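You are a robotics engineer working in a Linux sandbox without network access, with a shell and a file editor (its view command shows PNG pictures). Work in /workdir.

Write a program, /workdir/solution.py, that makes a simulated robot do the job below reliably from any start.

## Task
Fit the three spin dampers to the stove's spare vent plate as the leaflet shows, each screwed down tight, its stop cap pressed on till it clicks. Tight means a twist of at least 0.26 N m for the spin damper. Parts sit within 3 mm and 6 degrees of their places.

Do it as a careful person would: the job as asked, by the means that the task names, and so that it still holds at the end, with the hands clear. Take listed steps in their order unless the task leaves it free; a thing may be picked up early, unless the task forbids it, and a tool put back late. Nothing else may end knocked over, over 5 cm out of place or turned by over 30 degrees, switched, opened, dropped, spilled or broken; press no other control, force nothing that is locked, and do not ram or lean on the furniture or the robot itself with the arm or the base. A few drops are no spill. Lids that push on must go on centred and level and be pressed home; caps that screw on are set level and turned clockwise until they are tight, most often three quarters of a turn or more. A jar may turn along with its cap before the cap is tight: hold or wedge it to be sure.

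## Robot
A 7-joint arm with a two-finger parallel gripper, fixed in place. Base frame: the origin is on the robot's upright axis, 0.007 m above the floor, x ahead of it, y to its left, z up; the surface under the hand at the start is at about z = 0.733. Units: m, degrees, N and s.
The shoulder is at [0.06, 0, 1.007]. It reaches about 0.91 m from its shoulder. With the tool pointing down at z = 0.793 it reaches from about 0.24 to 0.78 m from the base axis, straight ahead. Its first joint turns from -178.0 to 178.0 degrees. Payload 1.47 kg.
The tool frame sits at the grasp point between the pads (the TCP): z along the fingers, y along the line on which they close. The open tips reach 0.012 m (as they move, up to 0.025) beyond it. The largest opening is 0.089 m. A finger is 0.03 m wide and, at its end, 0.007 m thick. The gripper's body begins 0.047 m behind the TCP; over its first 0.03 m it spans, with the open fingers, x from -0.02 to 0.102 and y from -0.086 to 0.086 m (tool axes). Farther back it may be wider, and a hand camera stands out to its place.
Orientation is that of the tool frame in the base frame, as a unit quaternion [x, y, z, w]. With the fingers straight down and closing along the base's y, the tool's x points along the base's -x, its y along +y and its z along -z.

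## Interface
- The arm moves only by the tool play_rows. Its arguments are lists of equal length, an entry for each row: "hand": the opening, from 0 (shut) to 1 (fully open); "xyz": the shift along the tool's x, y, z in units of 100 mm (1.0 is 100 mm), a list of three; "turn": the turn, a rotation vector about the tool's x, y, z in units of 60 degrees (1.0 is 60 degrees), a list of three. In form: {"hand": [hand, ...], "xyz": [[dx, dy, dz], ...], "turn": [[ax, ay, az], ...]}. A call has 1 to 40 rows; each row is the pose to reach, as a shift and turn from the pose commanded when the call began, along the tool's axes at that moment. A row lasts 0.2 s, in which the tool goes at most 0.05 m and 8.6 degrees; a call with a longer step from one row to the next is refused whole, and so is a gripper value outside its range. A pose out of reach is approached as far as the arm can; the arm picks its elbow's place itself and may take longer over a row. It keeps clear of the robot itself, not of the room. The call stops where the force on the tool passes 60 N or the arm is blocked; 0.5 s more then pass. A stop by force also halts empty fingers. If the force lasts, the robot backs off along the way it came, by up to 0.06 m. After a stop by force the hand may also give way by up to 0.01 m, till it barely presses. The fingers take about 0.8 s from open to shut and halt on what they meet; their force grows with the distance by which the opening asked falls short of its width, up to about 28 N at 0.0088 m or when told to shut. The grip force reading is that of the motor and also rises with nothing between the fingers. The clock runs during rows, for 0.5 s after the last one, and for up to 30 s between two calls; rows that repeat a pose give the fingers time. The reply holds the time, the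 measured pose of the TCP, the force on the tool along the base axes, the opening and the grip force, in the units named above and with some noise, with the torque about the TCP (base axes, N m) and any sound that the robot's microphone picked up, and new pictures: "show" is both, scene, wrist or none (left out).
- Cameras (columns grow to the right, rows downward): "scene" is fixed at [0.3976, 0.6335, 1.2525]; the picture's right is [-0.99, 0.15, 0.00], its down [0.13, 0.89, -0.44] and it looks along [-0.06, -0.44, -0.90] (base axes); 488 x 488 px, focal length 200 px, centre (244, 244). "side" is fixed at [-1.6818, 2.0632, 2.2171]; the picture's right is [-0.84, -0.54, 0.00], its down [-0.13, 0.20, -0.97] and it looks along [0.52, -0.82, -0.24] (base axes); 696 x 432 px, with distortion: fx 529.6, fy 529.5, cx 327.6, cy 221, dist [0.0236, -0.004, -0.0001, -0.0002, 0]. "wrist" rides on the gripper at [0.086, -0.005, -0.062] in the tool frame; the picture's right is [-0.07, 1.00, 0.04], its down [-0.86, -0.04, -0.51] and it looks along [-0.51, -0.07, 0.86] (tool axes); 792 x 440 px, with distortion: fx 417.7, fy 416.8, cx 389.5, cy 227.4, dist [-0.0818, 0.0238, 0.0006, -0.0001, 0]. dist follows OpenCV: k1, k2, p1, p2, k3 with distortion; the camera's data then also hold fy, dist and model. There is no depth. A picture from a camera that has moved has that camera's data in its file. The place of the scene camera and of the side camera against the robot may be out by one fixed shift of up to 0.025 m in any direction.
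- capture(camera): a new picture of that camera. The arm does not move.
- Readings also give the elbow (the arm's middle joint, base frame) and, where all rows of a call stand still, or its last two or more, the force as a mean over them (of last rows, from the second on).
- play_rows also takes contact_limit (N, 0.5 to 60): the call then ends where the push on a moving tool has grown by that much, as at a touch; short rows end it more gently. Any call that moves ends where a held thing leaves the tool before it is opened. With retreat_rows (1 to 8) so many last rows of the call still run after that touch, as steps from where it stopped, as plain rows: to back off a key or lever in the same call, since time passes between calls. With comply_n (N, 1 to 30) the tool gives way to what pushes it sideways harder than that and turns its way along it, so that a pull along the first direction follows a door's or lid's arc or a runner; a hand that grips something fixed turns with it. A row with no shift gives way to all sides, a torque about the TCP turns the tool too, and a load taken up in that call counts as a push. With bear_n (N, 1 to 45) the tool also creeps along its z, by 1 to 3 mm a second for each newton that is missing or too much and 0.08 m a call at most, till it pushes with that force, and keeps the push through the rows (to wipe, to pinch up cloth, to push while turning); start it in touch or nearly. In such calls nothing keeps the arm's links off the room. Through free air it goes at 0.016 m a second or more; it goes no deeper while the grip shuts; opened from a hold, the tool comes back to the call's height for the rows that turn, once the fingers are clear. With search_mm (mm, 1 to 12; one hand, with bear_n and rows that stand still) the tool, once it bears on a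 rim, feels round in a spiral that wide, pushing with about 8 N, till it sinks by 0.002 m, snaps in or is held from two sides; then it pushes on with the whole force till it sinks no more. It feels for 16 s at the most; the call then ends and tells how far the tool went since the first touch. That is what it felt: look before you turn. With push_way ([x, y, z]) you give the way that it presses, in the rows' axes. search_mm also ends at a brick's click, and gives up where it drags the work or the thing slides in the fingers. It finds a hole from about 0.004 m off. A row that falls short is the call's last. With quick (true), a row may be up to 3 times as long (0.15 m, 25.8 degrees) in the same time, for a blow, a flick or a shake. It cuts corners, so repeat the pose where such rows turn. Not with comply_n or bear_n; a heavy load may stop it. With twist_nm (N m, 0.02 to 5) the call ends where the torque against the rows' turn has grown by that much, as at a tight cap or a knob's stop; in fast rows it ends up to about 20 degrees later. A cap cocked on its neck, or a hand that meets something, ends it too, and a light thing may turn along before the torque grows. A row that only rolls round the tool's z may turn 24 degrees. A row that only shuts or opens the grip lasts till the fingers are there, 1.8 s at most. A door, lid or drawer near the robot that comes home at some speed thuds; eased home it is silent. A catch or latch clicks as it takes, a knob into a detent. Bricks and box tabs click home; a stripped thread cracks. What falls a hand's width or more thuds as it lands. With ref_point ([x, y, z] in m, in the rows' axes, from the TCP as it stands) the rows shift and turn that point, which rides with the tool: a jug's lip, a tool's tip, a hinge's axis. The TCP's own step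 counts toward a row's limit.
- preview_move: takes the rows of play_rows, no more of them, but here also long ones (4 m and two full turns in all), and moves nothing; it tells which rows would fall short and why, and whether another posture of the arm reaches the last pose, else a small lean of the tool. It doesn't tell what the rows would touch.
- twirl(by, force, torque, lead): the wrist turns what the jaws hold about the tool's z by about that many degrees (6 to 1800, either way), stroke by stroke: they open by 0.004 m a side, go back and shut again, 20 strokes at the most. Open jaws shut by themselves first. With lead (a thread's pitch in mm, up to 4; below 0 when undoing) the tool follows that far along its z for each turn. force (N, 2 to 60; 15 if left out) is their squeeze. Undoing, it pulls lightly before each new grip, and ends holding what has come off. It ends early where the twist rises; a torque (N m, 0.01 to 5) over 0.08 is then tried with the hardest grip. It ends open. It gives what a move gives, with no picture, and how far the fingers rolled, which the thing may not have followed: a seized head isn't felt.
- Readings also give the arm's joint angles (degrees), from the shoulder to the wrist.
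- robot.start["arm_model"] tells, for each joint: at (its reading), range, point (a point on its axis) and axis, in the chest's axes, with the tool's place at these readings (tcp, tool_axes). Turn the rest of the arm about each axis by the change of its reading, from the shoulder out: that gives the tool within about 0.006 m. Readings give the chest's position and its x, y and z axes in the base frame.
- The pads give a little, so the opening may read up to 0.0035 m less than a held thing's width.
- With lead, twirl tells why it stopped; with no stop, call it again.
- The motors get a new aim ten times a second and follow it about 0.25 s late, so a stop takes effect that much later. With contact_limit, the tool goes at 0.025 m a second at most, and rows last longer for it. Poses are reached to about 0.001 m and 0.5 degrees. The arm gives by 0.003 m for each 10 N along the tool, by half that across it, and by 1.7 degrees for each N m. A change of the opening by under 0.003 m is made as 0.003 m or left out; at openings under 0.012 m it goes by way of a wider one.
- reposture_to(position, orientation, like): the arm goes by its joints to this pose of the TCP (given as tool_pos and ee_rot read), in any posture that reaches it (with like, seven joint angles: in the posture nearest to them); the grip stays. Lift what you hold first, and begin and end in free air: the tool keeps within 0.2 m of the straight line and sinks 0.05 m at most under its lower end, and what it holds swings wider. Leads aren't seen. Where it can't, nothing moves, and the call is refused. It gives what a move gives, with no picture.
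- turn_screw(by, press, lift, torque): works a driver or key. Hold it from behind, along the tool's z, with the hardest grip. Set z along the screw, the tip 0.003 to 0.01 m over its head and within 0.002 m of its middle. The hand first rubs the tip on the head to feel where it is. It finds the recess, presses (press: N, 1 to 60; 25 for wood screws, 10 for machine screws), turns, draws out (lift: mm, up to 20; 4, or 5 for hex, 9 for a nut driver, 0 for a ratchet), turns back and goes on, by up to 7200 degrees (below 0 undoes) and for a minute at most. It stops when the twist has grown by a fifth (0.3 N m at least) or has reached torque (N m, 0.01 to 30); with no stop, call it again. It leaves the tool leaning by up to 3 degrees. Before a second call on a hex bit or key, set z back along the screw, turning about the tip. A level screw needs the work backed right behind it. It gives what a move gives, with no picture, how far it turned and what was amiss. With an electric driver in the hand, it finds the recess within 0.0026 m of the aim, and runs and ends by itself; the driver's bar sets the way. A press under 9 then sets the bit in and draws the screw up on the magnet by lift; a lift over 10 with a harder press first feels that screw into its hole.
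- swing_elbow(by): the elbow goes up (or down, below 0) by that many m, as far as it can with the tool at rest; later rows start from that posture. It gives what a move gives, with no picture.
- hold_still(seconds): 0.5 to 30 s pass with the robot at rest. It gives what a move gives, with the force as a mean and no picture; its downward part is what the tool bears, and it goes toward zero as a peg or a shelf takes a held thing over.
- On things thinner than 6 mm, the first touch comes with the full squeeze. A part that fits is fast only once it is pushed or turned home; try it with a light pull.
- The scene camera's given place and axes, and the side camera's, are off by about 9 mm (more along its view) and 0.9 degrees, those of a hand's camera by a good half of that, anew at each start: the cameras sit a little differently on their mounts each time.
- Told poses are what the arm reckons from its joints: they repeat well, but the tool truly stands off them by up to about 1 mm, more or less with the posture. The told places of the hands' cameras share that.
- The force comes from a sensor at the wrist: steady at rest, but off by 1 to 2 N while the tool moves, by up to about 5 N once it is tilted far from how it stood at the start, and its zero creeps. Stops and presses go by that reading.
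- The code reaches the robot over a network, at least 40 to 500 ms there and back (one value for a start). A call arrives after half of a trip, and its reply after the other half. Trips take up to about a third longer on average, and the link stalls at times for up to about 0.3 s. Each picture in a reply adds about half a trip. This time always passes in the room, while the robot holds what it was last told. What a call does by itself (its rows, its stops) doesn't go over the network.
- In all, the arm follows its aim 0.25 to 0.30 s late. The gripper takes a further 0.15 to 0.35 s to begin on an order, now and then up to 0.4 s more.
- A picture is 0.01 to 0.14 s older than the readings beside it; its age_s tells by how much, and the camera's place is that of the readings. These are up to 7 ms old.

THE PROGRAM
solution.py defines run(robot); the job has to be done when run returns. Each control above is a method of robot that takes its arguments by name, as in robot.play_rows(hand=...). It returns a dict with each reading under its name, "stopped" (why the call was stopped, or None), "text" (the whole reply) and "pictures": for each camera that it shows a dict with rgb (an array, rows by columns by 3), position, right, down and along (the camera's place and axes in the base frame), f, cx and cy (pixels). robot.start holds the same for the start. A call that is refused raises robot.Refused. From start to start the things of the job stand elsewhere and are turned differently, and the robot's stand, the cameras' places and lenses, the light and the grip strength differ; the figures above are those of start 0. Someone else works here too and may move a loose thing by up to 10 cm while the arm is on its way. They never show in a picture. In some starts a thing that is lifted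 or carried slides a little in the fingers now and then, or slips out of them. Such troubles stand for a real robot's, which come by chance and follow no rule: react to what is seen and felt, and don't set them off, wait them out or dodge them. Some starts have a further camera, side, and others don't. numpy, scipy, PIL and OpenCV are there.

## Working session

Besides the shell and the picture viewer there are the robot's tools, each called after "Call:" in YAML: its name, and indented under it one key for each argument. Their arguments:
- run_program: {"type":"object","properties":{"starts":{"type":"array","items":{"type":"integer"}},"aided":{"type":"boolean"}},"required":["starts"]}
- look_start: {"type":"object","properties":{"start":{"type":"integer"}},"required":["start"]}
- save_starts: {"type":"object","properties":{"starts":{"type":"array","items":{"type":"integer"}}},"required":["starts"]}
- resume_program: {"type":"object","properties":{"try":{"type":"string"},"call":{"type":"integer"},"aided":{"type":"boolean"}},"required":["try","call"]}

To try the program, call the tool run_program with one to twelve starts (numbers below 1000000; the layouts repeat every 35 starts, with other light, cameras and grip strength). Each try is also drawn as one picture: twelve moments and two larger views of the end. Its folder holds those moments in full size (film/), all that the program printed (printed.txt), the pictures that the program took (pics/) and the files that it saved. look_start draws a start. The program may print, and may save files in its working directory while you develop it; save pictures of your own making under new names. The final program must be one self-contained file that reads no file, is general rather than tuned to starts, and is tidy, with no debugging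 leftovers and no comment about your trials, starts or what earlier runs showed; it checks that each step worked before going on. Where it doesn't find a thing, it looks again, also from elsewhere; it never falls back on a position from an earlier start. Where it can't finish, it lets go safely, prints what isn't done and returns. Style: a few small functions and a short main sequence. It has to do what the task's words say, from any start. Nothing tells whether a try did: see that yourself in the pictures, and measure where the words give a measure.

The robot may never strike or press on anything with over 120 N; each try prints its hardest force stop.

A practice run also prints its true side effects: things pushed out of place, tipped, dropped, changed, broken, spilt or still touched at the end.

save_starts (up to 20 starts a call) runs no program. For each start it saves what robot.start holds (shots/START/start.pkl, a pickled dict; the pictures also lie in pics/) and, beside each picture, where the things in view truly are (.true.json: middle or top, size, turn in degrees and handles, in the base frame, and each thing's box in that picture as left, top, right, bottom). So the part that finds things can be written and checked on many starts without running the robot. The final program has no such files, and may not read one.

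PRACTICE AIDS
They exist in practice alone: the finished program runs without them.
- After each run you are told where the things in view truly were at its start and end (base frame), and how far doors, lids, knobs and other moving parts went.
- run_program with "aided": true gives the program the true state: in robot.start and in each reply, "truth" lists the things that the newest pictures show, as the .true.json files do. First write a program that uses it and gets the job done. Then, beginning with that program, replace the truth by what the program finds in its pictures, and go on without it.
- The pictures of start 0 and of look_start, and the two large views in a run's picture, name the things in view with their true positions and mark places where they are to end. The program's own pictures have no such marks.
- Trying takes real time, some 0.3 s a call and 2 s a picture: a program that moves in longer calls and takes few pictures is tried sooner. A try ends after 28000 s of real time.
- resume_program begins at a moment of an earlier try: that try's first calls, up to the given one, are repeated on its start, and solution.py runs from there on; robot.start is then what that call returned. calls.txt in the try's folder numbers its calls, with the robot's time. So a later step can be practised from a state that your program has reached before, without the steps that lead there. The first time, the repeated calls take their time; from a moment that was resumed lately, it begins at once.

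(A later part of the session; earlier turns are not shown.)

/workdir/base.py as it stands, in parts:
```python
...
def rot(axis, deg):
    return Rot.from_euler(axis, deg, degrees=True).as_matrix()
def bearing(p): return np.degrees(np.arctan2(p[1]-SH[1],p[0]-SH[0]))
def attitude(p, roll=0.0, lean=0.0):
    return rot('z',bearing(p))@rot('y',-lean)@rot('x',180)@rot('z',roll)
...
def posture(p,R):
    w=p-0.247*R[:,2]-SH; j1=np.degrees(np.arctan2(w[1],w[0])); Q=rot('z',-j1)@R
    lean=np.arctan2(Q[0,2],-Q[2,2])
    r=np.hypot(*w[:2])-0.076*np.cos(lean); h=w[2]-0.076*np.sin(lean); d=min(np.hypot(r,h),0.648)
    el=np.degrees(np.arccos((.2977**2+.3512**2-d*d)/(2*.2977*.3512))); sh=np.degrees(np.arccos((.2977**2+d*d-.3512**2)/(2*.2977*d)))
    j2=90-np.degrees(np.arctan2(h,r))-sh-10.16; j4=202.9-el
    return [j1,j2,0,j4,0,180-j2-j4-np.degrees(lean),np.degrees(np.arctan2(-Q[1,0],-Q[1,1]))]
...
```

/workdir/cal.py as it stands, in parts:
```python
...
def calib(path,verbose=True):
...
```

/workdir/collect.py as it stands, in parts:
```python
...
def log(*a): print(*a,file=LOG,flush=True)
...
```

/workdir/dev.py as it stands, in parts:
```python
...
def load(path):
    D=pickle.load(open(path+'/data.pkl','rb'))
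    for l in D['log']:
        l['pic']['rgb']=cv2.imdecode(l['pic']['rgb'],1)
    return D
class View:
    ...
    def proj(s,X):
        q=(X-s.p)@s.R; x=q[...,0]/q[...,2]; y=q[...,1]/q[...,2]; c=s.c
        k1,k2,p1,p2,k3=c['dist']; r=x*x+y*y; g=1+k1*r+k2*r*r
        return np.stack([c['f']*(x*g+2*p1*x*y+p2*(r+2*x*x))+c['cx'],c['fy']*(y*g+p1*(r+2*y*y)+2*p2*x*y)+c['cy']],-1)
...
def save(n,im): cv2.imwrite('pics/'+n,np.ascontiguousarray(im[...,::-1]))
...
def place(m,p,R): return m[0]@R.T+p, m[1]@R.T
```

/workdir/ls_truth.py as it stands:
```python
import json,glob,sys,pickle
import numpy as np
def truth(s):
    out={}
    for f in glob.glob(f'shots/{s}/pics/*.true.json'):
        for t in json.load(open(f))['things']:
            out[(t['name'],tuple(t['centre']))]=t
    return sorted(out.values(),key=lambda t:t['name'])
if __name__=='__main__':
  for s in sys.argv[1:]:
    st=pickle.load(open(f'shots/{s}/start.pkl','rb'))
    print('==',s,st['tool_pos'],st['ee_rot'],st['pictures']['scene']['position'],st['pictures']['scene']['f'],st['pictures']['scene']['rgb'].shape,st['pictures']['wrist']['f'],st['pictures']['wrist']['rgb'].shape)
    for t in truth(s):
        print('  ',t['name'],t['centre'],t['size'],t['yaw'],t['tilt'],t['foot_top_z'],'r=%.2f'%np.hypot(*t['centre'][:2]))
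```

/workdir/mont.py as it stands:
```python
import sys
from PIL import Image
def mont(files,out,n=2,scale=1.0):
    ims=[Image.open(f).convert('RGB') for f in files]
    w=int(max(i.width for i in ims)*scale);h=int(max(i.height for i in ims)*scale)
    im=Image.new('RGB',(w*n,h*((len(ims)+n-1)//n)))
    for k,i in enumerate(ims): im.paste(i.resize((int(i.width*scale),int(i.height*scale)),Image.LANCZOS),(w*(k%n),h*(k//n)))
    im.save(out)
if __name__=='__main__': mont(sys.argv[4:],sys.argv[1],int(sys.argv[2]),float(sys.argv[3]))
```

```bash
cd /workdir && cat > ik.py <<'E'
import pickle,time,numpy as np,json,glob
from scipy.spatial.transform import Rotation as Rot
from base import attitude,posture,rot,bearing
from ls_truth import truth
st=pickle.load(open('shots/8/start.pkl','rb')); M=st['arm_model']; chest=np.array(st['chest position'])
def fk(q):
    R=np.eye(3);t=chest.copy();ax=[];pt=[]
    for a,p,d in zip(np.array(M['axis']),np.array(M['point']),np.radians(q-np.array(M['at']))):
        ax.append(R@a);pt.append(R@p+t)
        Q=Rot.from_rotvec(a*d).as_matrix(); t=t+R@(p-Q@p); R=R@Q
    return R@M['tcp']+t,R@np.array(M['tool_axes']).T,np.array(ax),np.array(pt)
CAM=np.array([0.086,0,-0.062])
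for s,n in ((8,81),(11,32),(12,53),(15,46)):
    T=truth(s); z=[t for t in T if t['name']=='vent plate'][0]['foot_top_z'][0]
    th=[t for t in T if t['name'] in ('spark screen','brass collar','stop cap','spin damper')]
    th.sort(key=lambda t:-bearing(t['centre']))
    k=(n-23)//7; t=th[k]; q=np.array(t['centre']);q[2]=z
    h=.17 if t['size'][0]<.03 else .23
    print(s,t['name'],q,(n-23)%7)
    for off in ((0.04,0.09,h),(-0.10,0,h)):
        e=q+rot('z',bearing(q))@off
        R=attitude(e,0,22+np.degrees(np.arctan2(-off[0],off[2]))); p=e-R@CAM
        j=np.array(posture(p,R)); print('  ',p,j,fk(j)[3][4])
E
python ik.py; python - <<'E'
import pickle,numpy as np
for s in range(35):
    st=pickle.load(open(f'/workdir/shots/{s}/start.pkl','rb'))
    print(s,st['tool_pos'],st['joint angles'],st['chest position'])
E
```

```text
8 spark screen [0.56 0.12 0.76] 2
   [0.52 0.19 0.91] [ 22.7    1.15   0.   130.     0.    36.71   0.  ] [0.4  0.14 1.13]
   [0.45 0.09 0.88] [ 13.53 -10.4    0.   173.61   0.   -28.71   0.  ] [0.23 0.04 1.  ]
11 spin damper [0.23 0.39 0.76] 2
   [0.15 0.39 0.91] [ 77.63 -16.91   0.   147.64   0.    37.14   0.  ] [0.12 0.27 1.14]
   [0.18 0.28 0.89] [ 66.64 -46.65   0.   192.77   0.   -11.62  -0.  ] [0.09 0.07 1.01]
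12 brass collar [0.25 0.39 0.76] 2
   [0.16 0.39 0.86] [ 74.85  -7.84   0.   148.6    0.    30.49   0.  ] [0.14 0.28 1.09]
   [0.2  0.29 0.82] [ 63.97  22.98   0.   182.88   0.   -78.32   0.  ] [0.1  0.07 0.91]
15 brass collar [0.22 0.4  0.75] 2
   [0.13 0.39 0.85] [ 79.49  -7.13   0.   149.1    0.    29.27  -0.  ] [0.11 0.28 1.08]
   [0.18 0.3  0.82] [ 68.6   26.32   0.   182.1    0.   -80.88   0.  ] [0.09 0.08 0.91]
0 [0.233, 0.3851, 1.0052] [65.5, -10.5, 0.3, 121.9, 0.1, 68.4, -114.0] [-0.0, -0.0, 1.007]
1 [0.1107, 0.3603, 0.9958] [81.6, -21.6, 0.4, 133.5, 0.1, 68.0, -98.2] [0.0, 0.0, 1.0071]
2 [0.3974, 0.3562, 1.0363] [46.0, 2.2, 0.6, 102.9, 0.0, 74.8, -133.5] [-0.0001, 0.0, 1.007]
3 [0.2822, 0.2911, 1.0013] [52.5, -21.2, 0.1, 132.3, 0.0, 68.9, -127.4] [0.0, 0.0001, 1.007]
4 [0.397, 0.238, 1.0575] [46.6, -13.2, -10.1, 115.7, -2.4, 77.3, -142.7] [0.0, 0.0001, 1.0071]
5 [0.417, 0.201, 1.0519] [65.1, -16.1, -31.2, 117.1, -8.5, 77.0, -143.1] [-0.0001, 0.0001, 1.0069]
6 [0.3818, 0.0236, 1.0734] [78.1, -53.9, -44.6, 124.6, -35.0, 97.9, -137.4] [0.0, -0.0001, 1.007]
7 [0.1645, 0.4205, 1.137] [74.1, -7.2, 1.8, 96.9, 0.2, 90.3, -104.1] [-0.0001, 0.0001, 1.007]
8 [0.5137, -0.0102, 0.9994] [98.0, -51.1, -72.8, 112.3, -48.0, 88.6, -144.2] [0.0001, -0.0001, 1.007]
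9 [0.2799, 0.3483, 1.0814] [57.1, -12.8, 0.5, 111.7, 0.2, 81.3, -122.4] [0.0, -0.0001, 1.0068]
10 [0.012, 0.4909, 1.06] [95.2, 2.7, 0.4, 98.5, 0.0, 78.8, -84.4] [0.0, 0.0, 1.007]
11 [0.3887, -0.0524, 1.0548] [63.8, -52.4, -47.0, 126.6, -35.5, 94.0, -152.2] [0.0, -0.0001, 1.0071]
12 [0.2046, 0.3605, 1.1024] [67.7, -17.0, 0.4, 112.1, 0.1, 84.9, -111.9] [0.0001, -0.0, 1.0069]
13 [0.2468, 0.2778, 1.0831] [55.7, -27.7, 0.3, 124.1, 0.2, 83.7, -124.0] [0.0001, 0.0001, 1.0071]
14 [0.3564, 0.1118, 1.0945] [63.2, -37.3, -28.9, 123.8, -17.1, 89.9, -140.5] [-0.0, 0.0001, 1.0071]
15 [0.0264, 0.4074, 1.0408] [93.5, -13.5, 1.0, 118.9, 0.3, 74.6, -85.6] [0.0001, -0.0, 1.0071]
16 [0.308, 0.386, 1.0552] [56.6, -4.1, 0.7, 107.0, 0.0, 77.1, -122.7] [0.0002, -0.0, 1.0071]
17 [0.367, -0.0193, 1.0864] [73.4, -58.2, -42.4, 124.0, -36.0, 103.1, -141.7] [0.0, 0.0001, 1.0069]
18 [0.4342, -0.1593, 1.096] [-42.9, -14.3, 17.0, 110.0, 4.1, 83.8, 153.3] [0.0002, -0.0001, 1.0068]
19 [0.154, 0.3481, 1.1102] [74.6, -22.1, 0.2, 115.2, 0.1, 86.9, -105.2] [-0.0001, 0.0, 1.0071]
20 [0.3871, -0.015, 1.0984] [81.7, -58.6, -45.1, 118.5, -39.0, 106.3, -138.7] [-0.0, -0.0001, 1.007]
21 [0.4176, 0.2182, 1.0554] [53.2, -12.6, -19.5, 114.9, -4.3, 76.9, -144.9] [0.0, 0.0001, 1.0069]
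22 [0.3912, -0.0172, 1.1133] [80.1, -55.1, -44.9, 115.4, -37.0, 106.1, -141.5] [0.0001, -0.0, 1.007]
23 [0.0367, 0.4692, 1.0549] [92.5, -2.0, 0.3, 104.7, 0.0, 77.3, -87.2] [0.0, -0.0001, 1.007]
24 [0.1698, 0.3698, 1.0642] [71.8, -18.1, 1.4, 119.4, 0.4, 78.7, -107.0] [-0.0001, 0.0, 1.0071]
25 [0.3899, 0.3348, 1.0981] [45.3, -1.3, 0.1, 96.9, 0.0, 84.5, -134.6] [-0.0, 0.0, 1.0069]
26 [0.4053, -0.182, 1.0823] [-38.9, -17.3, 9.3, 115.4, 2.8, 81.7, 149.6] [0.0, -0.0001, 1.0071]
27 [0.1735, 0.4147, 1.071] [74.0, -9.6, 0.6, 110.2, 0.1, 79.3, -105.5] [0.0, -0.0001, 1.0069]
28 [0.461, 0.0348, 0.9909] [88.2, -45.4, -64.6, 124.3, -40.5, 81.7, -140.8] [-0.0001, -0.0, 1.0071]
29 [0.4504, 0.0794, 1.1277] [87.4, -32.2, -53.9, 104.2, -25.6, 95.5, -144.5] [0.0001, -0.0001, 1.0071]
30 [0.4352, 0.063, 1.0645] [84.5, -41.0, -53.3, 118.1, -31.7, 89.4, -140.5] [-0.0001, 0.0001, 1.0071]
31 [0.3886, 0.2204, 1.0822] [54.2, -16.9, -17.2, 114.5, -5.0, 81.7, -141.4] [0.0001, -0.0, 1.007]
32 [0.4738, 0.2466, 1.0936] [27.2, 0.9, 3.7, 95.1, -0.1, 84.0, -149.1] [-0.0002, 0.0002, 1.007]
33 [0.3698, 0.1282, 1.1137] [69.8, -34.0, -32.5, 117.5, -17.5, 92.0, -138.6] [-0.0001, 0.0001, 1.0071]
34 [0.4583, 0.2662, 1.0751] [31.5, 0.0, 2.3, 99.2, 0.0, 80.8, -146.2] [0.0001, 0.0001, 1.007]
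```

```bash
cd /workdir
python - <<'E'
import pickle,numpy as np
from ls_truth import truth
from dev import rot
print({t['name'] for s in range(35) for t in truth(s)})
for s in range(35):
    st=pickle.load(open(f'shots/{s}/start.pkl','rb')); c=st['pictures']['scene']; T=truth(s)
    q=c['position']+c['along']*(0.74-c['position'][2])/c['along'][2]
    pl=[t for t in T if t['name']=='vent plate'][0]; k=pl['size'][0]/.34
    out=[]
    for t in T:
        if 'leaf' in t['name']:
            d=[(rot('z',-t['yaw'])@(np.array(pl['centre'])+rot('z',pl['yaw'])@[j*.105*k,0,0]-t['centre']))[:2] for j in(-1,1)]
            out.append((np.linalg.norm(np.subtract(t['centre'],pl['centre'])),np.array(d).ravel(),t['size'],t['tilt']))
    out.sort(key=lambda o:o[0])
    print(s,q[:2],np.array(pl['centre'][:2]),*(out[0][1:] if out else []))
E
ls runs/010_start2/film
```

```text
{'spark screen', 'damper parts board', 'damper leaflet', 'spin damper', 'stop cap', 'vent plate', 'brass collar'}
0 [0.36 0.38] [0.6  0.34]
1 [ 56.62 -29.5 ] [0.48 0.39]
2 [ 1.72 -3.02] [0.52 0.44] [-0.11 -0.26  0.12 -0.25] [0.42, 0.193, 0.265] 0
3 [0.37 0.36] [0.41 0.55]
4 [ 9.44 -4.02] [0.38 0.49]
5 [ 6.69 -4.1 ] [0.48 0.46]
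6 [14.82 -8.31] [0.55 0.4 ]
7 [15.54 -7.17] [0.6  0.41]
8 [0.38 0.4 ] [0.47 0.48]
9 [19.88 -8.67] [0.47 0.45]
10 [0.11 0.43] [0.47 0.53]
11 [0.52 0.35] [0.51 0.36]
12 [ 6.6  -4.61] [0.41 0.42]
13 [ 6.23 -1.76] [0.31 0.48]
14 [0.17 0.2 ] [0.42 0.39]
15 [ 4.85 -2.5 ] [0.4  0.43]
16 [ 5.65 -2.77] [0.51 0.49]
17 [ 2.02 -3.05] [0.52 0.33]
18 [ 3.39 -3.53] [0.59 0.29]
19 [ 2.53 -2.65] [0.53 0.37]
20 [10.18 -4.6 ] [0.57 0.46]
21 [ 1.89 -3.02] [0.46 0.46]
22 [ 3.38 -2.59] [0.48 0.38]
23 [ 18.1 -12.4] [0.38 0.43]
24 [ 6.86 -6.11] [0.55 0.38]
25 [ 4.09 -1.4 ] [0.41 0.53]
26 [  7.94 -31.57] [ 0.62 -0.08]
27 [ 2.44 -2.95] [0.56 0.41]
28 [ 3.32 -2.17] [0.48 0.35]
29 [ 2.88 -2.87] [0.44 0.56]
30 [ 8.85 -5.52] [0.39 0.51]
31 [0.39 0.33] [0.44 0.48]
32 [0.56 0.32] [0.58 0.36]
33 [ 5.13 -5.27] [0.45 0.39]
34 [ 8.9  -4.33] [0.42 0.37] [-0.05 -0.25  0.18 -0.25] [0.42, 0.193, 0.265] 0
00_0s.png
01_20s.png
02_40s.png
03_66s.png
04_83s.png
05_107s.png
06_129s.png
07_159s.png
08_190s.png
09_243s.png
10_288s.png
11_329s.png
```

```bash
cd /workdir && python - <<'E'
import pickle,numpy as np,glob
from dev import rot
for f in glob.glob('runs/*/data.pkl'):
    T=pickle.load(open(f,'rb'))['truth']
    pl=[t for t in T if t['name']=='vent plate']
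    if not pl: continue
    pl=pl[0]; k=pl['size'][0]/.34
    for t in T:
        if 'leaf' in t['name']:
            d=[(rot('z',-t['yaw'])@(np.array(pl['centre'])+rot('z',pl['yaw'])@[j*.105*k,0,0]-t['centre']))[:2] for j in(-1,1)]
            print(f,t['name'],np.array(d).ravel(),t['size'],t['tilt'])
    if '012_start3' in f: print([t for t in T if 'board' in t['name']],{t['name'] for t in T})
E
python mont.py pics/a.png 3 1 runs/012_start3/film/0[3-8]*.png
```

```text
runs/006_start2/data.pkl damper leaflet [-0.11 -0.26  0.12 -0.25] [0.42, 0.193, 0.265] 0
runs/004_start9/data.pkl damper leaflet [-0.07 -0.23  0.13 -0.28] [0.42, 0.193, 0.265] 0
runs/012_start3/data.pkl damper leaflet [-0.22 -0.23 -0.02 -0.25] [0.42, 0.193, 0.265] 0
[{'name': 'damper parts board', 'centre': [0.4, 0.507, 0.738], 'size': [0.76, 0.227, 0.011], 'yaw': -40.0, 'tilt': 0, 'foot_top_z': [0.733, 0.744]}] {'damper parts board', 'vent plate', 'spin damper', 'damper leaflet', 'stop cap', 'spark screen', 'brass collar'}
runs/010_start2/data.pkl damper leaflet [-0.11 -0.26  0.12 -0.25] [0.42, 0.193, 0.265] 0
runs/007_start2/data.pkl damper leaflet [-0.11 -0.26  0.12 -0.25] [0.42, 0.193, 0.265] 0
runs/004_start2/data.pkl damper leaflet [-0.11 -0.26  0.12 -0.25] [0.42, 0.193, 0.265] 0
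runs/012_start5/data.pkl damper leaflet [-0.07 -0.24  0.13 -0.27] [0.42, 0.193, 0.265] 0
runs/009_start2/data.pkl damper leaflet [-0.11 -0.26  0.12 -0.25] [0.42, 0.193, 0.265] 0
runs/008_start2/data.pkl damper leaflet [-0.11 -0.26  0.12 -0.25] [0.42, 0.193, 0.265] 0
runs/012_start24/data.pkl damper leaflet [-0.04 -0.24  0.17 -0.21] [0.42, 0.193, 0.265] 0
runs/012_start24/data.pkl fire basket leaflet [ 0.12 -0.48  0.33 -0.48] [0.42, 0.193, 0.265] 0
runs/012_start16/data.pkl damper leaflet [-0.12 -0.23  0.1  -0.25] [0.42, 0.193, 0.265] 0
```

View /workdir/pics/a.png

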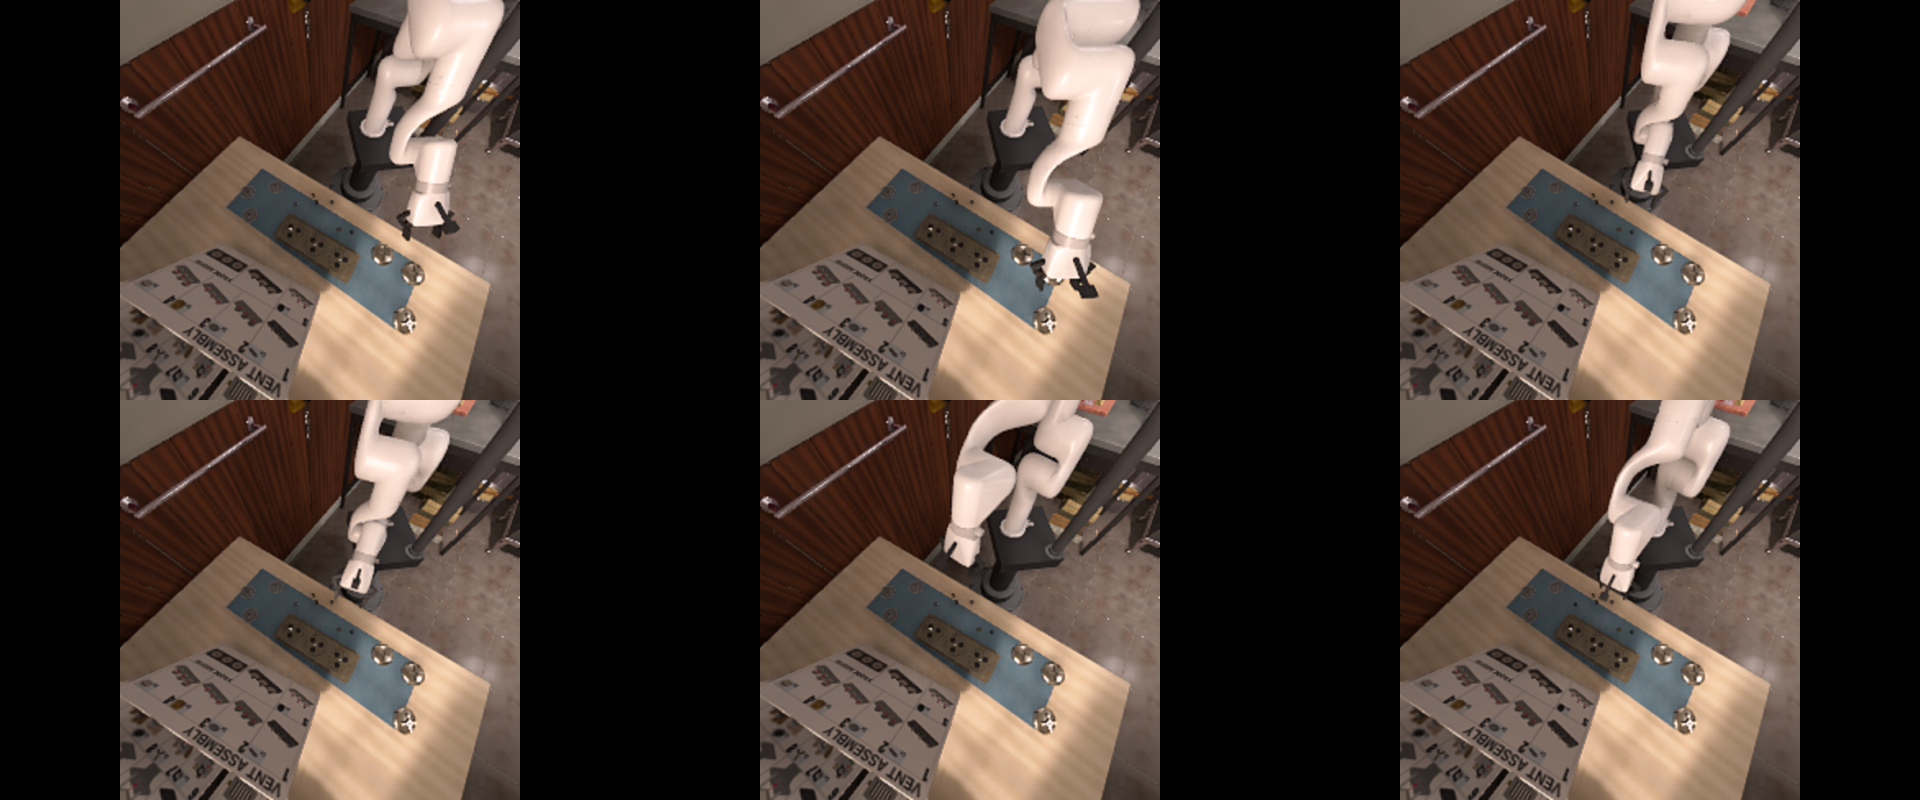

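```bash
cd /workdir && python - <<'E'
from cal import *
rows=[]
for p in ('012_start3','012_start5','012_start16','004_start9','012_start24'):
    D,V,x,s=calib('runs/'+p,False)
    for k,v in enumerate(V):
        tag=v.l['tag']
        if isinstance(tag,str) or V[k-1].l['tag']==tag: continue
        t=[t for t in D['truth'] if t['centre']==tag[1]][0]
        if (t['tilt']>30) or (p=='012_start3' and 'damper' in t['name'] and t['tilt']>5) or (p=='012_start24' and 'cap' in t['name']):
            ims=[]
            for u in V[k:k+3]:
                c=u.proj(np.array(t['centre'])); n=64 if t['size'][0]<.04 else 170
                im=cv2.getRectSubPix(u.rgb,(n,n),tuple(map(float,c)))
                ims.append(cv2.resize((255*(im/255)**.7).astype(np.uint8),(256,256),interpolation=cv2.INTER_CUBIC))
            rows.append(np.hstack(ims)); print(p,t['name'],t['tilt'])
if len(rows)%2: rows.append(rows[0]*0)
save('a.png',np.vstack([np.hstack(rows[i:i+2]) for i in range(0,len(rows),2)]))
E
```

```text
012_start3 spin damper 14
012_start3 stop cap 90
012_start5 brass collar 47
012_start16 stop cap 180
004_start9 stop cap 180
012_start24 stop cap 0
012_start24 stop cap 0
012_start24 stop cap 0
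```

View /workdir/pics/a.png

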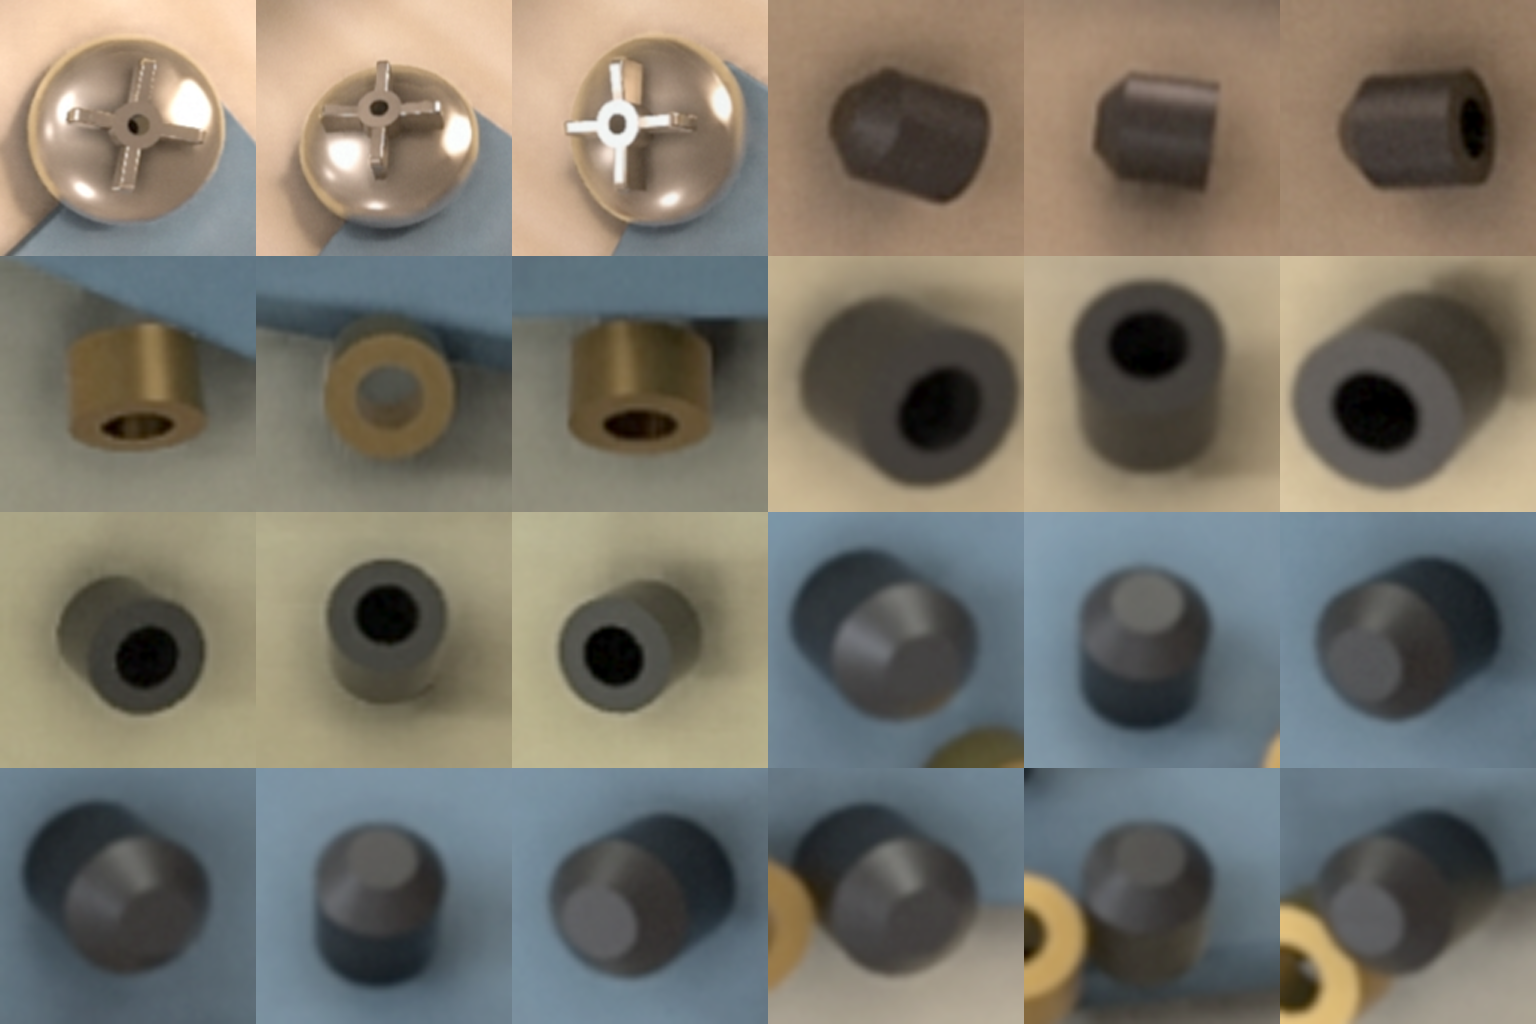

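```bash
cd /workdir && df -h . | tail -1 && mkdir -p src && cat > src/a_head.py <<'E'
"""Builds the stove vent: on each stud a spark screen, a collar, a spin damper and a stop cap.

Lengths are in mm and angles in degrees. Poses are 4 x 4 matrices in the base frame.
The sizes of the kit are nominal: all of them are multiplied by the scale measured on the plate.
"""
from dataclasses import dataclass
from functools import cached_property
from itertools import product

import cv2
import numpy as np
from numpy.linalg import inv, norm
from scipy.optimize import least_squares
from scipy.spatial.transform import Rotation

WIDEST = 89.0
SHOULDER = np.array([60.0, 0.0, 1007.0])
ROUGH_TABLE_HEIGHT = 740.0


class Setback(Exception):
    """A step did not work, but may when it is tried again after a new look."""


class Unfinished(Exception):
    """The job cannot go on."""


# ---------------------------------------------------------------- geometry

def frame(position, rotation=None):
    pose = np.eye(4)
    pose[:3, 3] = position
    if rotation is not None:
        pose[:3, :3] = rotation.as_matrix()
    return pose


def shift(x=0.0, y=0.0, z=0.0):
    return frame([x, y, z])


def turn(x=0.0, y=0.0, z=0.0):
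    return frame(0, Rotation.from_rotvec([x, y, z], degrees=True))


def turn_of(pose):
    return Rotation.from_matrix(pose[:3, :3]).as_rotvec(degrees=True)


def origin(pose):
    return pose[:3, 3]


def moved(pose, points):
    return np.asarray(points) @ pose[:3, :3].T + pose[:3, 3]


def heading(vector):
    return np.degrees(np.arctan2(vector[1], vector[0]))


def tilt(pose):
    return np.degrees(np.arccos(np.clip(pose[2, 2], -1, 1)))


def pointing(point, roll=0.0, lean=0.0):
    """The tool pointing down at a point; with no roll its camera is on the far side."""
    return shift(*point) @ turn(z=heading(point - SHOULDER)) @ turn(y=-lean) @ turn(x=180) @ turn(z=roll)


def roll_of(pose):
    across = (turn(z=-heading(origin(pose) - SHOULDER)) @ pose)[:3, 1]
    return heading([-across[1], -across[0]])


def tip_depth(opening):
    """How far the finger tips reach beyond the tool's centre point."""
    return np.sqrt(55 ** 2 - (opening / 2 - 8.5) ** 2) - 30


E
cat > src/b_arm.py <<'E'
# ---------------------------------------------------------------- the arm

class Arm:
    """Moves the tool and keeps track of the pose and the opening last commanded."""

    def __init__(self, robot):
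        self.robot, self.reply = robot, robot.start
        self.model = {key: np.array(value) for key, value in robot.start["arm_model"].items()}
        self.pose, self.opening = self.measured, WIDEST
        self.free_height = ROUGH_TABLE_HEIGHT + 200

    @property
    def measured(self):
        return frame(1000 * np.array(self.reply["tool_pos"]), Rotation.from_quat(self.reply["ee_rot"]))

    @property
    def width(self):
        return 1000 * self.reply["width"]

    def forward(self, joints):
        """The tool's pose at these joint angles, and its change for a degree of each joint."""
        model, link = self.model, shift(z=SHOULDER[2])
        turns = Rotation.from_rotvec(model["axis"] * (joints - model["at"])[:, None], degrees=True)
        axes, points = [], []
        for axis, point, matrix in zip(model["axis"], 1000 * model["point"], turns.as_matrix()):
            axes.append(link[:3, :3] @ axis)
            points.append(moved(link, point))
            link[:3, 3] = moved(link, point - matrix @ point)
            link[:3, :3] = link[:3, :3] @ matrix
        pose = link @ frame(1000 * model["tcp"], Rotation.from_matrix(model["tool_axes"].T))
        return pose, np.c_[np.radians(np.cross(axes, origin(pose) - points)), axes].T

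    def posture(self, pose):
        """Joint angles with the elbow up that reach the pose, or None."""
        easy = np.array([heading(origin(pose) - SHOULDER), 10, 0, 115, 0, 55, roll_of(pose)])
        freedom = np.array([1, 1, 0.15, 1, 0.4, 1, 1])
        joints = easy.copy()
        for _ in range(20):
            now, rates = self.forward(joints)
            miss = np.r_[origin(pose) - origin(now), turn_of(pose @ inv(now))]
            step = freedom * (np.linalg.pinv(rates * freedom) @ (miss + rates @ (joints - easy))) + easy - joints
            if norm(miss) < 0.3 and norm(step) < 2:
                low, high = self.model["range"].T
                return joints if all(joints > low + 5) and all(joints < high - 5) and 36 < joints[3] < 165 else None
            joints += step * min(1, 30 / norm(step))
        return None

    def go(self, pose=None, opening=None, step=30.0, swing=8.0, rest=0, **options):
        """Moves in a straight line, by so much a row; tells whether it came all the way."""
        start, pose = self.pose, self.pose if pose is None else pose
        self.opening = self.opening if opening is None else min(opening, WIDEST)
        way = np.r_[origin(inv(start) @ pose), turn_of(inv(start) @ pose)]
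        count = int(np.clip(np.ceil(max(norm(way[:3]) / step, norm(way[3:]) / swing)), 1, 40 - rest))
        rows = np.minimum(np.arange(1, count + rest + 1) / count, 1)[:, None] * way
        self.reply = self.robot.play_rows(hand=[self.opening / WIDEST] * len(rows), xyz=(rows[:, :3] / 100).tolist(),
                                          turn=(rows[:, 3:] / 60).tolist(), **options)
        stopped, self.pose = self.reply["stopped"], pose
        if "measured one" in self.reply["text"]:
            self.pose = self.measured
        elif stopped:
            gone = inv(start) @ self.measured
            way = way * (way @ np.r_[origin(gone), turn_of(gone)]) / max(way @ way, 1e-9)
            self.pose = start @ shift(*way[:3]) @ turn(*way[3:])
        self.check_hold()
        return not stopped

    def check_hold(self):
        if "left the tool" in self.reply["text"]:
            raise Setback("the part slipped out of the fingers")

    def move(self, pose, **options):
        if not self.go(pose, **options):
            raise Setback("the hand met something on its way")

    def swing_to(self, pose):
        joints = self.posture(pose)
        if joints is None:
            raise Setback("a pose is out of reach")
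        self.reply = self.robot.reposture_to(position=(origin(pose) / 1000).tolist(), like=joints.tolist(),
                                             orientation=Rotation.from_matrix(pose[:3, :3]).as_quat().tolist())
        self.pose = self.measured if self.reply["stopped"] else pose
        self.check_hold()
        if self.reply["stopped"]:
            raise Setback("the arm was stopped on its way")

    def over(self, pose, height):
        """The pose raised to a height, and drawn in as far as the reach there asks for."""
        raised = shift(z=max(0, height - pose[2, 3])) @ pose
        inward = -turn(z=heading(origin(pose) - SHOULDER))[:3, 0]
        nearby = (shift(*inward * way) @ raised for way in range(0, 200, 15))
        return next((pose for pose in nearby if self.posture(pose) is not None), raised)

    def rise(self, height=None):
        height = height or self.free_height
        if self.pose[2, 3] < height - 5:
            self.move(self.over(self.pose, height))

    def travel(self, pose):
        """Goes to a pose by way of the free air over the work."""
        if norm(origin(pose) - origin(self.pose)) < 5 and pose[2, 3] > self.free_height - 60:
            return self.swing_to(pose)
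        self.rise()
        self.swing_to(self.over(pose, self.free_height))
        if not np.allclose(pose, self.pose, atol=0.01):
            self.move(pose, rest=1)

    def look(self, pose=None):
        if pose is not None:
            self.travel(pose)
        return View(self.robot.capture(camera="wrist")["pictures"]["wrist"], self.measured, self.width)


E
cat > t_ik.py <<'E'
import pickle,time
exec(open('src/a_head.py').read()+open('src/b_arm.py').read())
np.set_printoptions(suppress=True,precision=1,linewidth=200)
class R: start=pickle.load(open('shots/8/start.pkl','rb'))
a=Arm(R)
def P(r,az,z): return SHOULDER*[1,1,0]+[r*np.cos(np.radians(az)),r*np.sin(np.radians(az)),z]
t=time.time()
for args in [(P(330,45,1150),0,50),(P(380,45,770),0,0),(P(340,45,880),110,0),(P(715,45,770),-150,0),(P(800,45,770),0,20),(P(800,45,770),90,20),(P(500,45,770),0,60),(P(560,45,770),0,60),(P(450,45,770),0,-25)]:
    print(args[1:],a.posture(pointing(*args)))
for roll in (30,60,90,120,150): print(roll,a.posture(pointing(P(500,45,770),roll)@turn(y=60)),(pointing(P(500,45,770),roll)@turn(y=60))[2,0])
print(time.time()-t)
for A,B in [((P(380,20,930),0,0),(P(700,70,930),100,0)),((P(380,45,930),0,0),(P(780,45,930),0,25)),((P(500,45,930),0,60),(P(600,75,930),0,0)),((P(330,45,1150),0,50),(P(690,55,930),0,0))]:
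    q0,q1=a.posture(pointing(*A)),a.posture(pointing(*B))
    if q0 is None or q1 is None: print('none',q0,q1); continue
    print(np.array([a.forward(q0+(q1-q0)*t)[0][2,3] for t in np.linspace(0,1,9)]))
E
python t_ik.py
```

```text
/dev/vda        252G  2.0G   80G   3% /
(0, 50) [ 45.  -67.1   0.  156.5  -0.   40.6   0.1]
(0, 0) [ 45.    6.6   0.  147.7   0.   25.6   0. ]
(110, 0) [ 45.  -17.9   0.  150.6  -0.   47.3 110. ]
(-150, 0) [  45.    68.1    0.    42.9    0.    69.  -150. ]
(0, 20) None
(90, 20) None
(0, 60) [ 45.   44.6   0.  147.3   0.  -71.9   0. ]
(0, 60) [ 45.   45.9   0.  136.8   0.  -62.7   0. ]
(0, -25) [ 45.   31.7   0.  106.3   0.   67.    0. ]
30 [  56.5   22.7    0.3  139.  -128.3   47.4  163.4] 0.8660254037844386
60 [ 67.9  30.5  -3.  125.6 -84.7  57.5 152. ] 0.8660254037844386
90 [ 69.9  42.5  -4.  103.4 -53.8  74.8 146.3] 0.8660254037844387
120 [ 64.8  57.9  -3.4  73.8 -33.9  97.5 148. ] 0.8660254037844386
150 None 0.8660254037844386
0.0260617733001709
none [ 20.  -14.7   0.  138.6  -0.   56.1   0. ] None
[930.  946.  957.  963.1 964.4 961.4 954.3 943.6 930. ]
[929.8 913.7 901.8 894.5 892.  894.3 901.4 913.3 930. ]
[1150.  1177.6 1191.7 1189.6 1169.9 1132.3 1078.  1009.4  930. ]
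```

```bash
cd /workdir && python - <<'E'
import re
s=open('src/b_arm.py').read()
s=s.replace('36 < joints[3] < 165','31 < joints[3] < 165')
s=s.replace('''        self.rise()
        self.swing_to(self.over(pose, self.free_height))
''','''        height = self.free_height + 0.7 * max(tilt(self.pose @ turn(x=180)), tilt(pose @ turn(x=180)))
        self.rise(height)
        self.swing_to(self.over(pose, height))
''')
open('src/b_arm.py','w').write(s)
E
cat > src/c_view.py <<'E'
# ---------------------------------------------------------------- pictures

def hand_blocks(opening):
    """The hand as boxes in the tool frame: a range of x, of y and of z for each."""
    inner, tip = opening / 2, tip_depth(opening)
    finger = [((-15, 15), (inner, inner + 7), (tip - 12, tip)),
              ((-15, 15), (inner, inner + 11), (tip - 40, tip - 12)),
              ((-18, 18), (inner, inner + 25), (-47, tip - 40))]
    body = [((-20, 20), (-86, 86), (-77, -47)), ((20, 108), (-40, 40), (-100, -47)), ((-42, 42), (-55, 55), (-240, -77))]
    return finger + [(x, (-y[1], -y[0]), z) for x, y, z in finger] + body


def sample(image, pixels):
    return cv2.remap(image, pixels.astype(np.float32), None, cv2.INTER_LINEAR)


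def disc(diameter):
    return cv2.getStructuringElement(cv2.MORPH_ELLIPSE, (int(diameter) | 1,) * 2)


def edge_field(image):
    """Per pixel the direction of a colour edge of either sign, and of a rise in blue."""
    tone = np.log(image + 12)
    slope = (cv2.Sobel(tone, -1, 1, 0) + 1j * cv2.Sobel(tone, -1, 0, 1)) / 8
    either = (slope ** 2).mean(2) / ((abs(slope) ** 2).mean(2) + 0.025 ** 2)
    rising = slope[..., 2] / np.hypot(abs(slope[..., 2]), 0.05)
    return np.dstack([either.real, either.imag, rising.real, rising.imag]).astype(np.float32)


def edge_votes(field, pixels, normals, signed, size):
    """How well edge points agree with an edge field, for each shift of them within a size."""
    weights = np.c_[(normals[:, 0] ** 2 - normals[:, 1] ** 2) * ~signed, 2 * normals.prod(1) * ~signed,
                    normals * signed[:, None]].astype(np.float32)
    cells = np.round(pixels).astype(int)
    corner = cells.min(0)
    patch = cv2.warpAffine(field, np.c_[np.eye(2), -corner], tuple(map(int, cells.max(0) - corner + size)))
    votes = sum(patch[v:v + size[1], u:u + size[0]] @ weight for (u, v), weight in zip(cells - corner, weights))
    return votes / len(cells)


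class View:
    """A picture of the hand's camera. Mount is the measured error of that camera's told place."""
    mount = np.eye(4)

    def __init__(self, picture, tool, opening):
        self.lens = {key: picture[key] for key in ("f", "fy", "cx", "cy", "dist")}
        axes = np.transpose([picture["right"], picture["down"], picture["along"]])
        self.told = frame(1000 * np.array(picture["position"]), Rotation.from_matrix(axes))
        self.image = cv2.GaussianBlur(picture["rgb"].astype(np.float32), (0, 0), 0.7)
        self.clear = np.pad(np.ones_like(self.image[4:-4, 4:-4, 0]), 4)
        for block in hand_blocks(opening)[:6]:
            self.hide(moved(tool, list(product(*(np.array(block) + [-2, 2])))))

    @property
    def pose(self):
        return self.told @ self.mount

    @cached_property
    def field(self):
        return cv2.GaussianBlur(edge_field(self.image) * self.clear[..., None], (0, 0), 1.0)

    def hide(self, points):
        cv2.fillConvexPoly(self.clear, cv2.convexHull(self.project(points).astype(np.int32)), 0)

    def project(self, points):
        seen = moved(inv(self.pose), points)
        x, y = (seen[..., i] / np.maximum(seen[..., 2], 5) for i in (0, 1))
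        k1, k2, p1, p2, _ = self.lens["dist"]
        r2 = np.minimum(x * x + y * y, 4)
        gain = 1 + k1 * r2 + k2 * r2 * r2 + 2 * (p1 * y + p2 * x)
        return np.stack([self.lens["f"] * (x * gain + p2 * r2) + self.lens["cx"],
                         self.lens["fy"] * (y * gain + p1 * r2) + self.lens["cy"]], -1)

    def flattened(self, grid):
        """The picture on a grid of points, and which of them it shows."""
        pixels = self.project(grid)
        return sample(self.image, pixels), sample(self.clear, pixels) > 0.99

    def trace(self, marks):
        """For outline marks: their pixels, their normals, and whether these point from dark to light."""
        pixels, onward, dark = self.project(marks).transpose(1, 0, 2)
        normals = (onward - pixels)[:, ::-1] * [1, -1]
        normals /= norm(normals, axis=1, keepdims=True) + 1e-12
        side = ((pixels - dark) * normals).sum(1)
        return pixels, normals * np.where(side < 0, -1, 1)[:, None], abs(side) > 0.3

    def edges(self, marks, reach):
        """The edge near each mark: its pixel, normal, distance and clearness (NaN where hidden)."""
        pixels, normals, signed = self.trace(marks)
        steps = np.arange(-reach - 1.5, reach + 1.6, 0.25)
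        profile = sample(self.image, pixels[:, None] + normals[:, None] * steps[:, None])
        slope, steps = profile[:, 4:] - profile[:, :-4], steps[2:-2]
        wrong_way = signed[:, None] & (slope[..., 2] < 0) & (slope.sum(2) < 0)
        strength = norm(slope, axis=2) * ~wrong_way / (profile.mean((1, 2))[:, None] + 12)
        best = np.argmax(strength * np.exp(-0.7 * (steps / reach) ** 2), axis=1)
        weight = strength ** 4 * (abs(steps - steps[best, None]) <= 1) + 1e-20
        distance = (weight * steps).sum(1) / weight.sum(1)
        peak = strength[np.arange(len(best)), best]
        clearness = np.where(sample(self.clear, pixels[None])[0] > 0.99, peak ** 2 / (peak ** 2 + 0.05 ** 2), np.nan)
        return pixels + normals * distance[:, None], normals, distance, clearness


def plane_grid(pose, half_length, half_width, step):
    x, y = np.meshgrid(np.arange(-half_length, half_length, step), np.arange(-half_width, half_width, step))
    return moved(pose, np.dstack([x, y, 0 * x]))


def peaks(response, grid, spacing, least):
    """The grid points where a response has a peak, the highest first, and its values there."""
    top = (response >= cv2.dilate(response, np.ones((spacing, spacing)))) & (response > least)
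    order = np.argsort(-response[top])
    return grid[top][order], response[top][order]


def blueness(image):
    return np.log((image[..., 2] + 12) / (image[..., 0] + 12))


def dark_spots(image, shown, diameter):
    """How much darker in blue than its surroundings a round spot of about that diameter is."""
    tone = np.log(image[..., 2] * shown + 12)
    depth = cv2.morphologyEx(tone, cv2.MORPH_BLACKHAT, disc(1.7 * diameter))
    depth = cv2.morphologyEx(depth * shown, cv2.MORPH_OPEN, disc(0.4 * diameter))
    return cv2.GaussianBlur(depth, (0, 0), 0.2 * diameter)


def circles(image, shown, radius):
    """How much of a circle of that radius shows round each pixel."""
    angles = np.linspace(0, 2 * np.pi, 64, endpoint=False)
    normals = np.c_[np.cos(angles), np.sin(angles)]
    field = edge_field(image) * cv2.erode(shown.astype(np.uint8), None)[..., None]
    votes = edge_votes(field, radius * normals, normals, np.zeros(64, bool), shown.shape[::-1])
    return cv2.GaussianBlur(votes, (0, 0), 0.8)


E
cat > t_start.py <<'E'
import pickle,time
from ls_truth import truth
exec(''.join(open('src/'+f).read() for f in ('a_head.py','b_arm.py','c_view.py')))
np.set_printoptions(suppress=True,precision=1,linewidth=200)
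ims=[]
for s in range(35):
    class R: start=pickle.load(open(f'shots/{s}/start.pkl','rb'))
    a=Arm(R); v=View(R.start['pictures']['wrist'],a.measured,a.width)
    grid=plane_grid(shift(60,0,740),800,800,5); im,shown=v.flattened(grid)
    r=norm((grid-SHOULDER)[...,:2],axis=2)
    b=cv2.erode(np.where(shown&(r>380)&(r<750),blueness(im),-9).astype(np.float32),disc(7))
    q=grid[b>b.max()-.08].mean(0); pl=[t for t in truth(s) if t['name']=='vent plate'][0]
    print(s,round(heading(q-SHOULDER)-heading(1000*np.array(pl['centre'])-SHOULDER)),round(float(b.max()),2),end=' | ')
    if s in(0,8,18,26): ims.append((v.image*(1+.8*(1-v.clear[...,None])*[2,0,0])).clip(0,255).astype(np.uint8))
cv2.imwrite('pics/a.png',np.vstack([np.hstack(ims[:2]),np.hstack(ims[2:])])[...,::-1])
E
python t_start.py
```

```text
0 20 0.34 | 1 20 0.29 | 2 -7 0.23 | 3 -14 0.13 | 4 -22 0.23 | 5 -16 0.37 | 6 -7 0.21 | 7 13 0.36 | 8 -21 -0.03 | 9 0 0.24 | 10 8 0.21 | 11 -20 -0.05 | 12 10 0.28 | 13 -17 0.1 | 14 -23 0.22 | 15 -2 0.28 | 16 -4 0.21 | 17 -15 0.22 | 18 -23 0.19 | 19 -2 0.29 | 20 -13 0.21 | 21 -22 0.14 | 22 -17 0.04 | 23 21 0.35 | 24 13 0.37 | 25 -21 0.22 | 26 -10 0.36 | 27 13 0.1 | 28 -21 0.18 | 29 -20 0.16 | 30 -25 0.08 | 31 -20 0.24 | 32 -6 0.29 | 33 -11 0.32 | 34 -29 0.39 | 
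```

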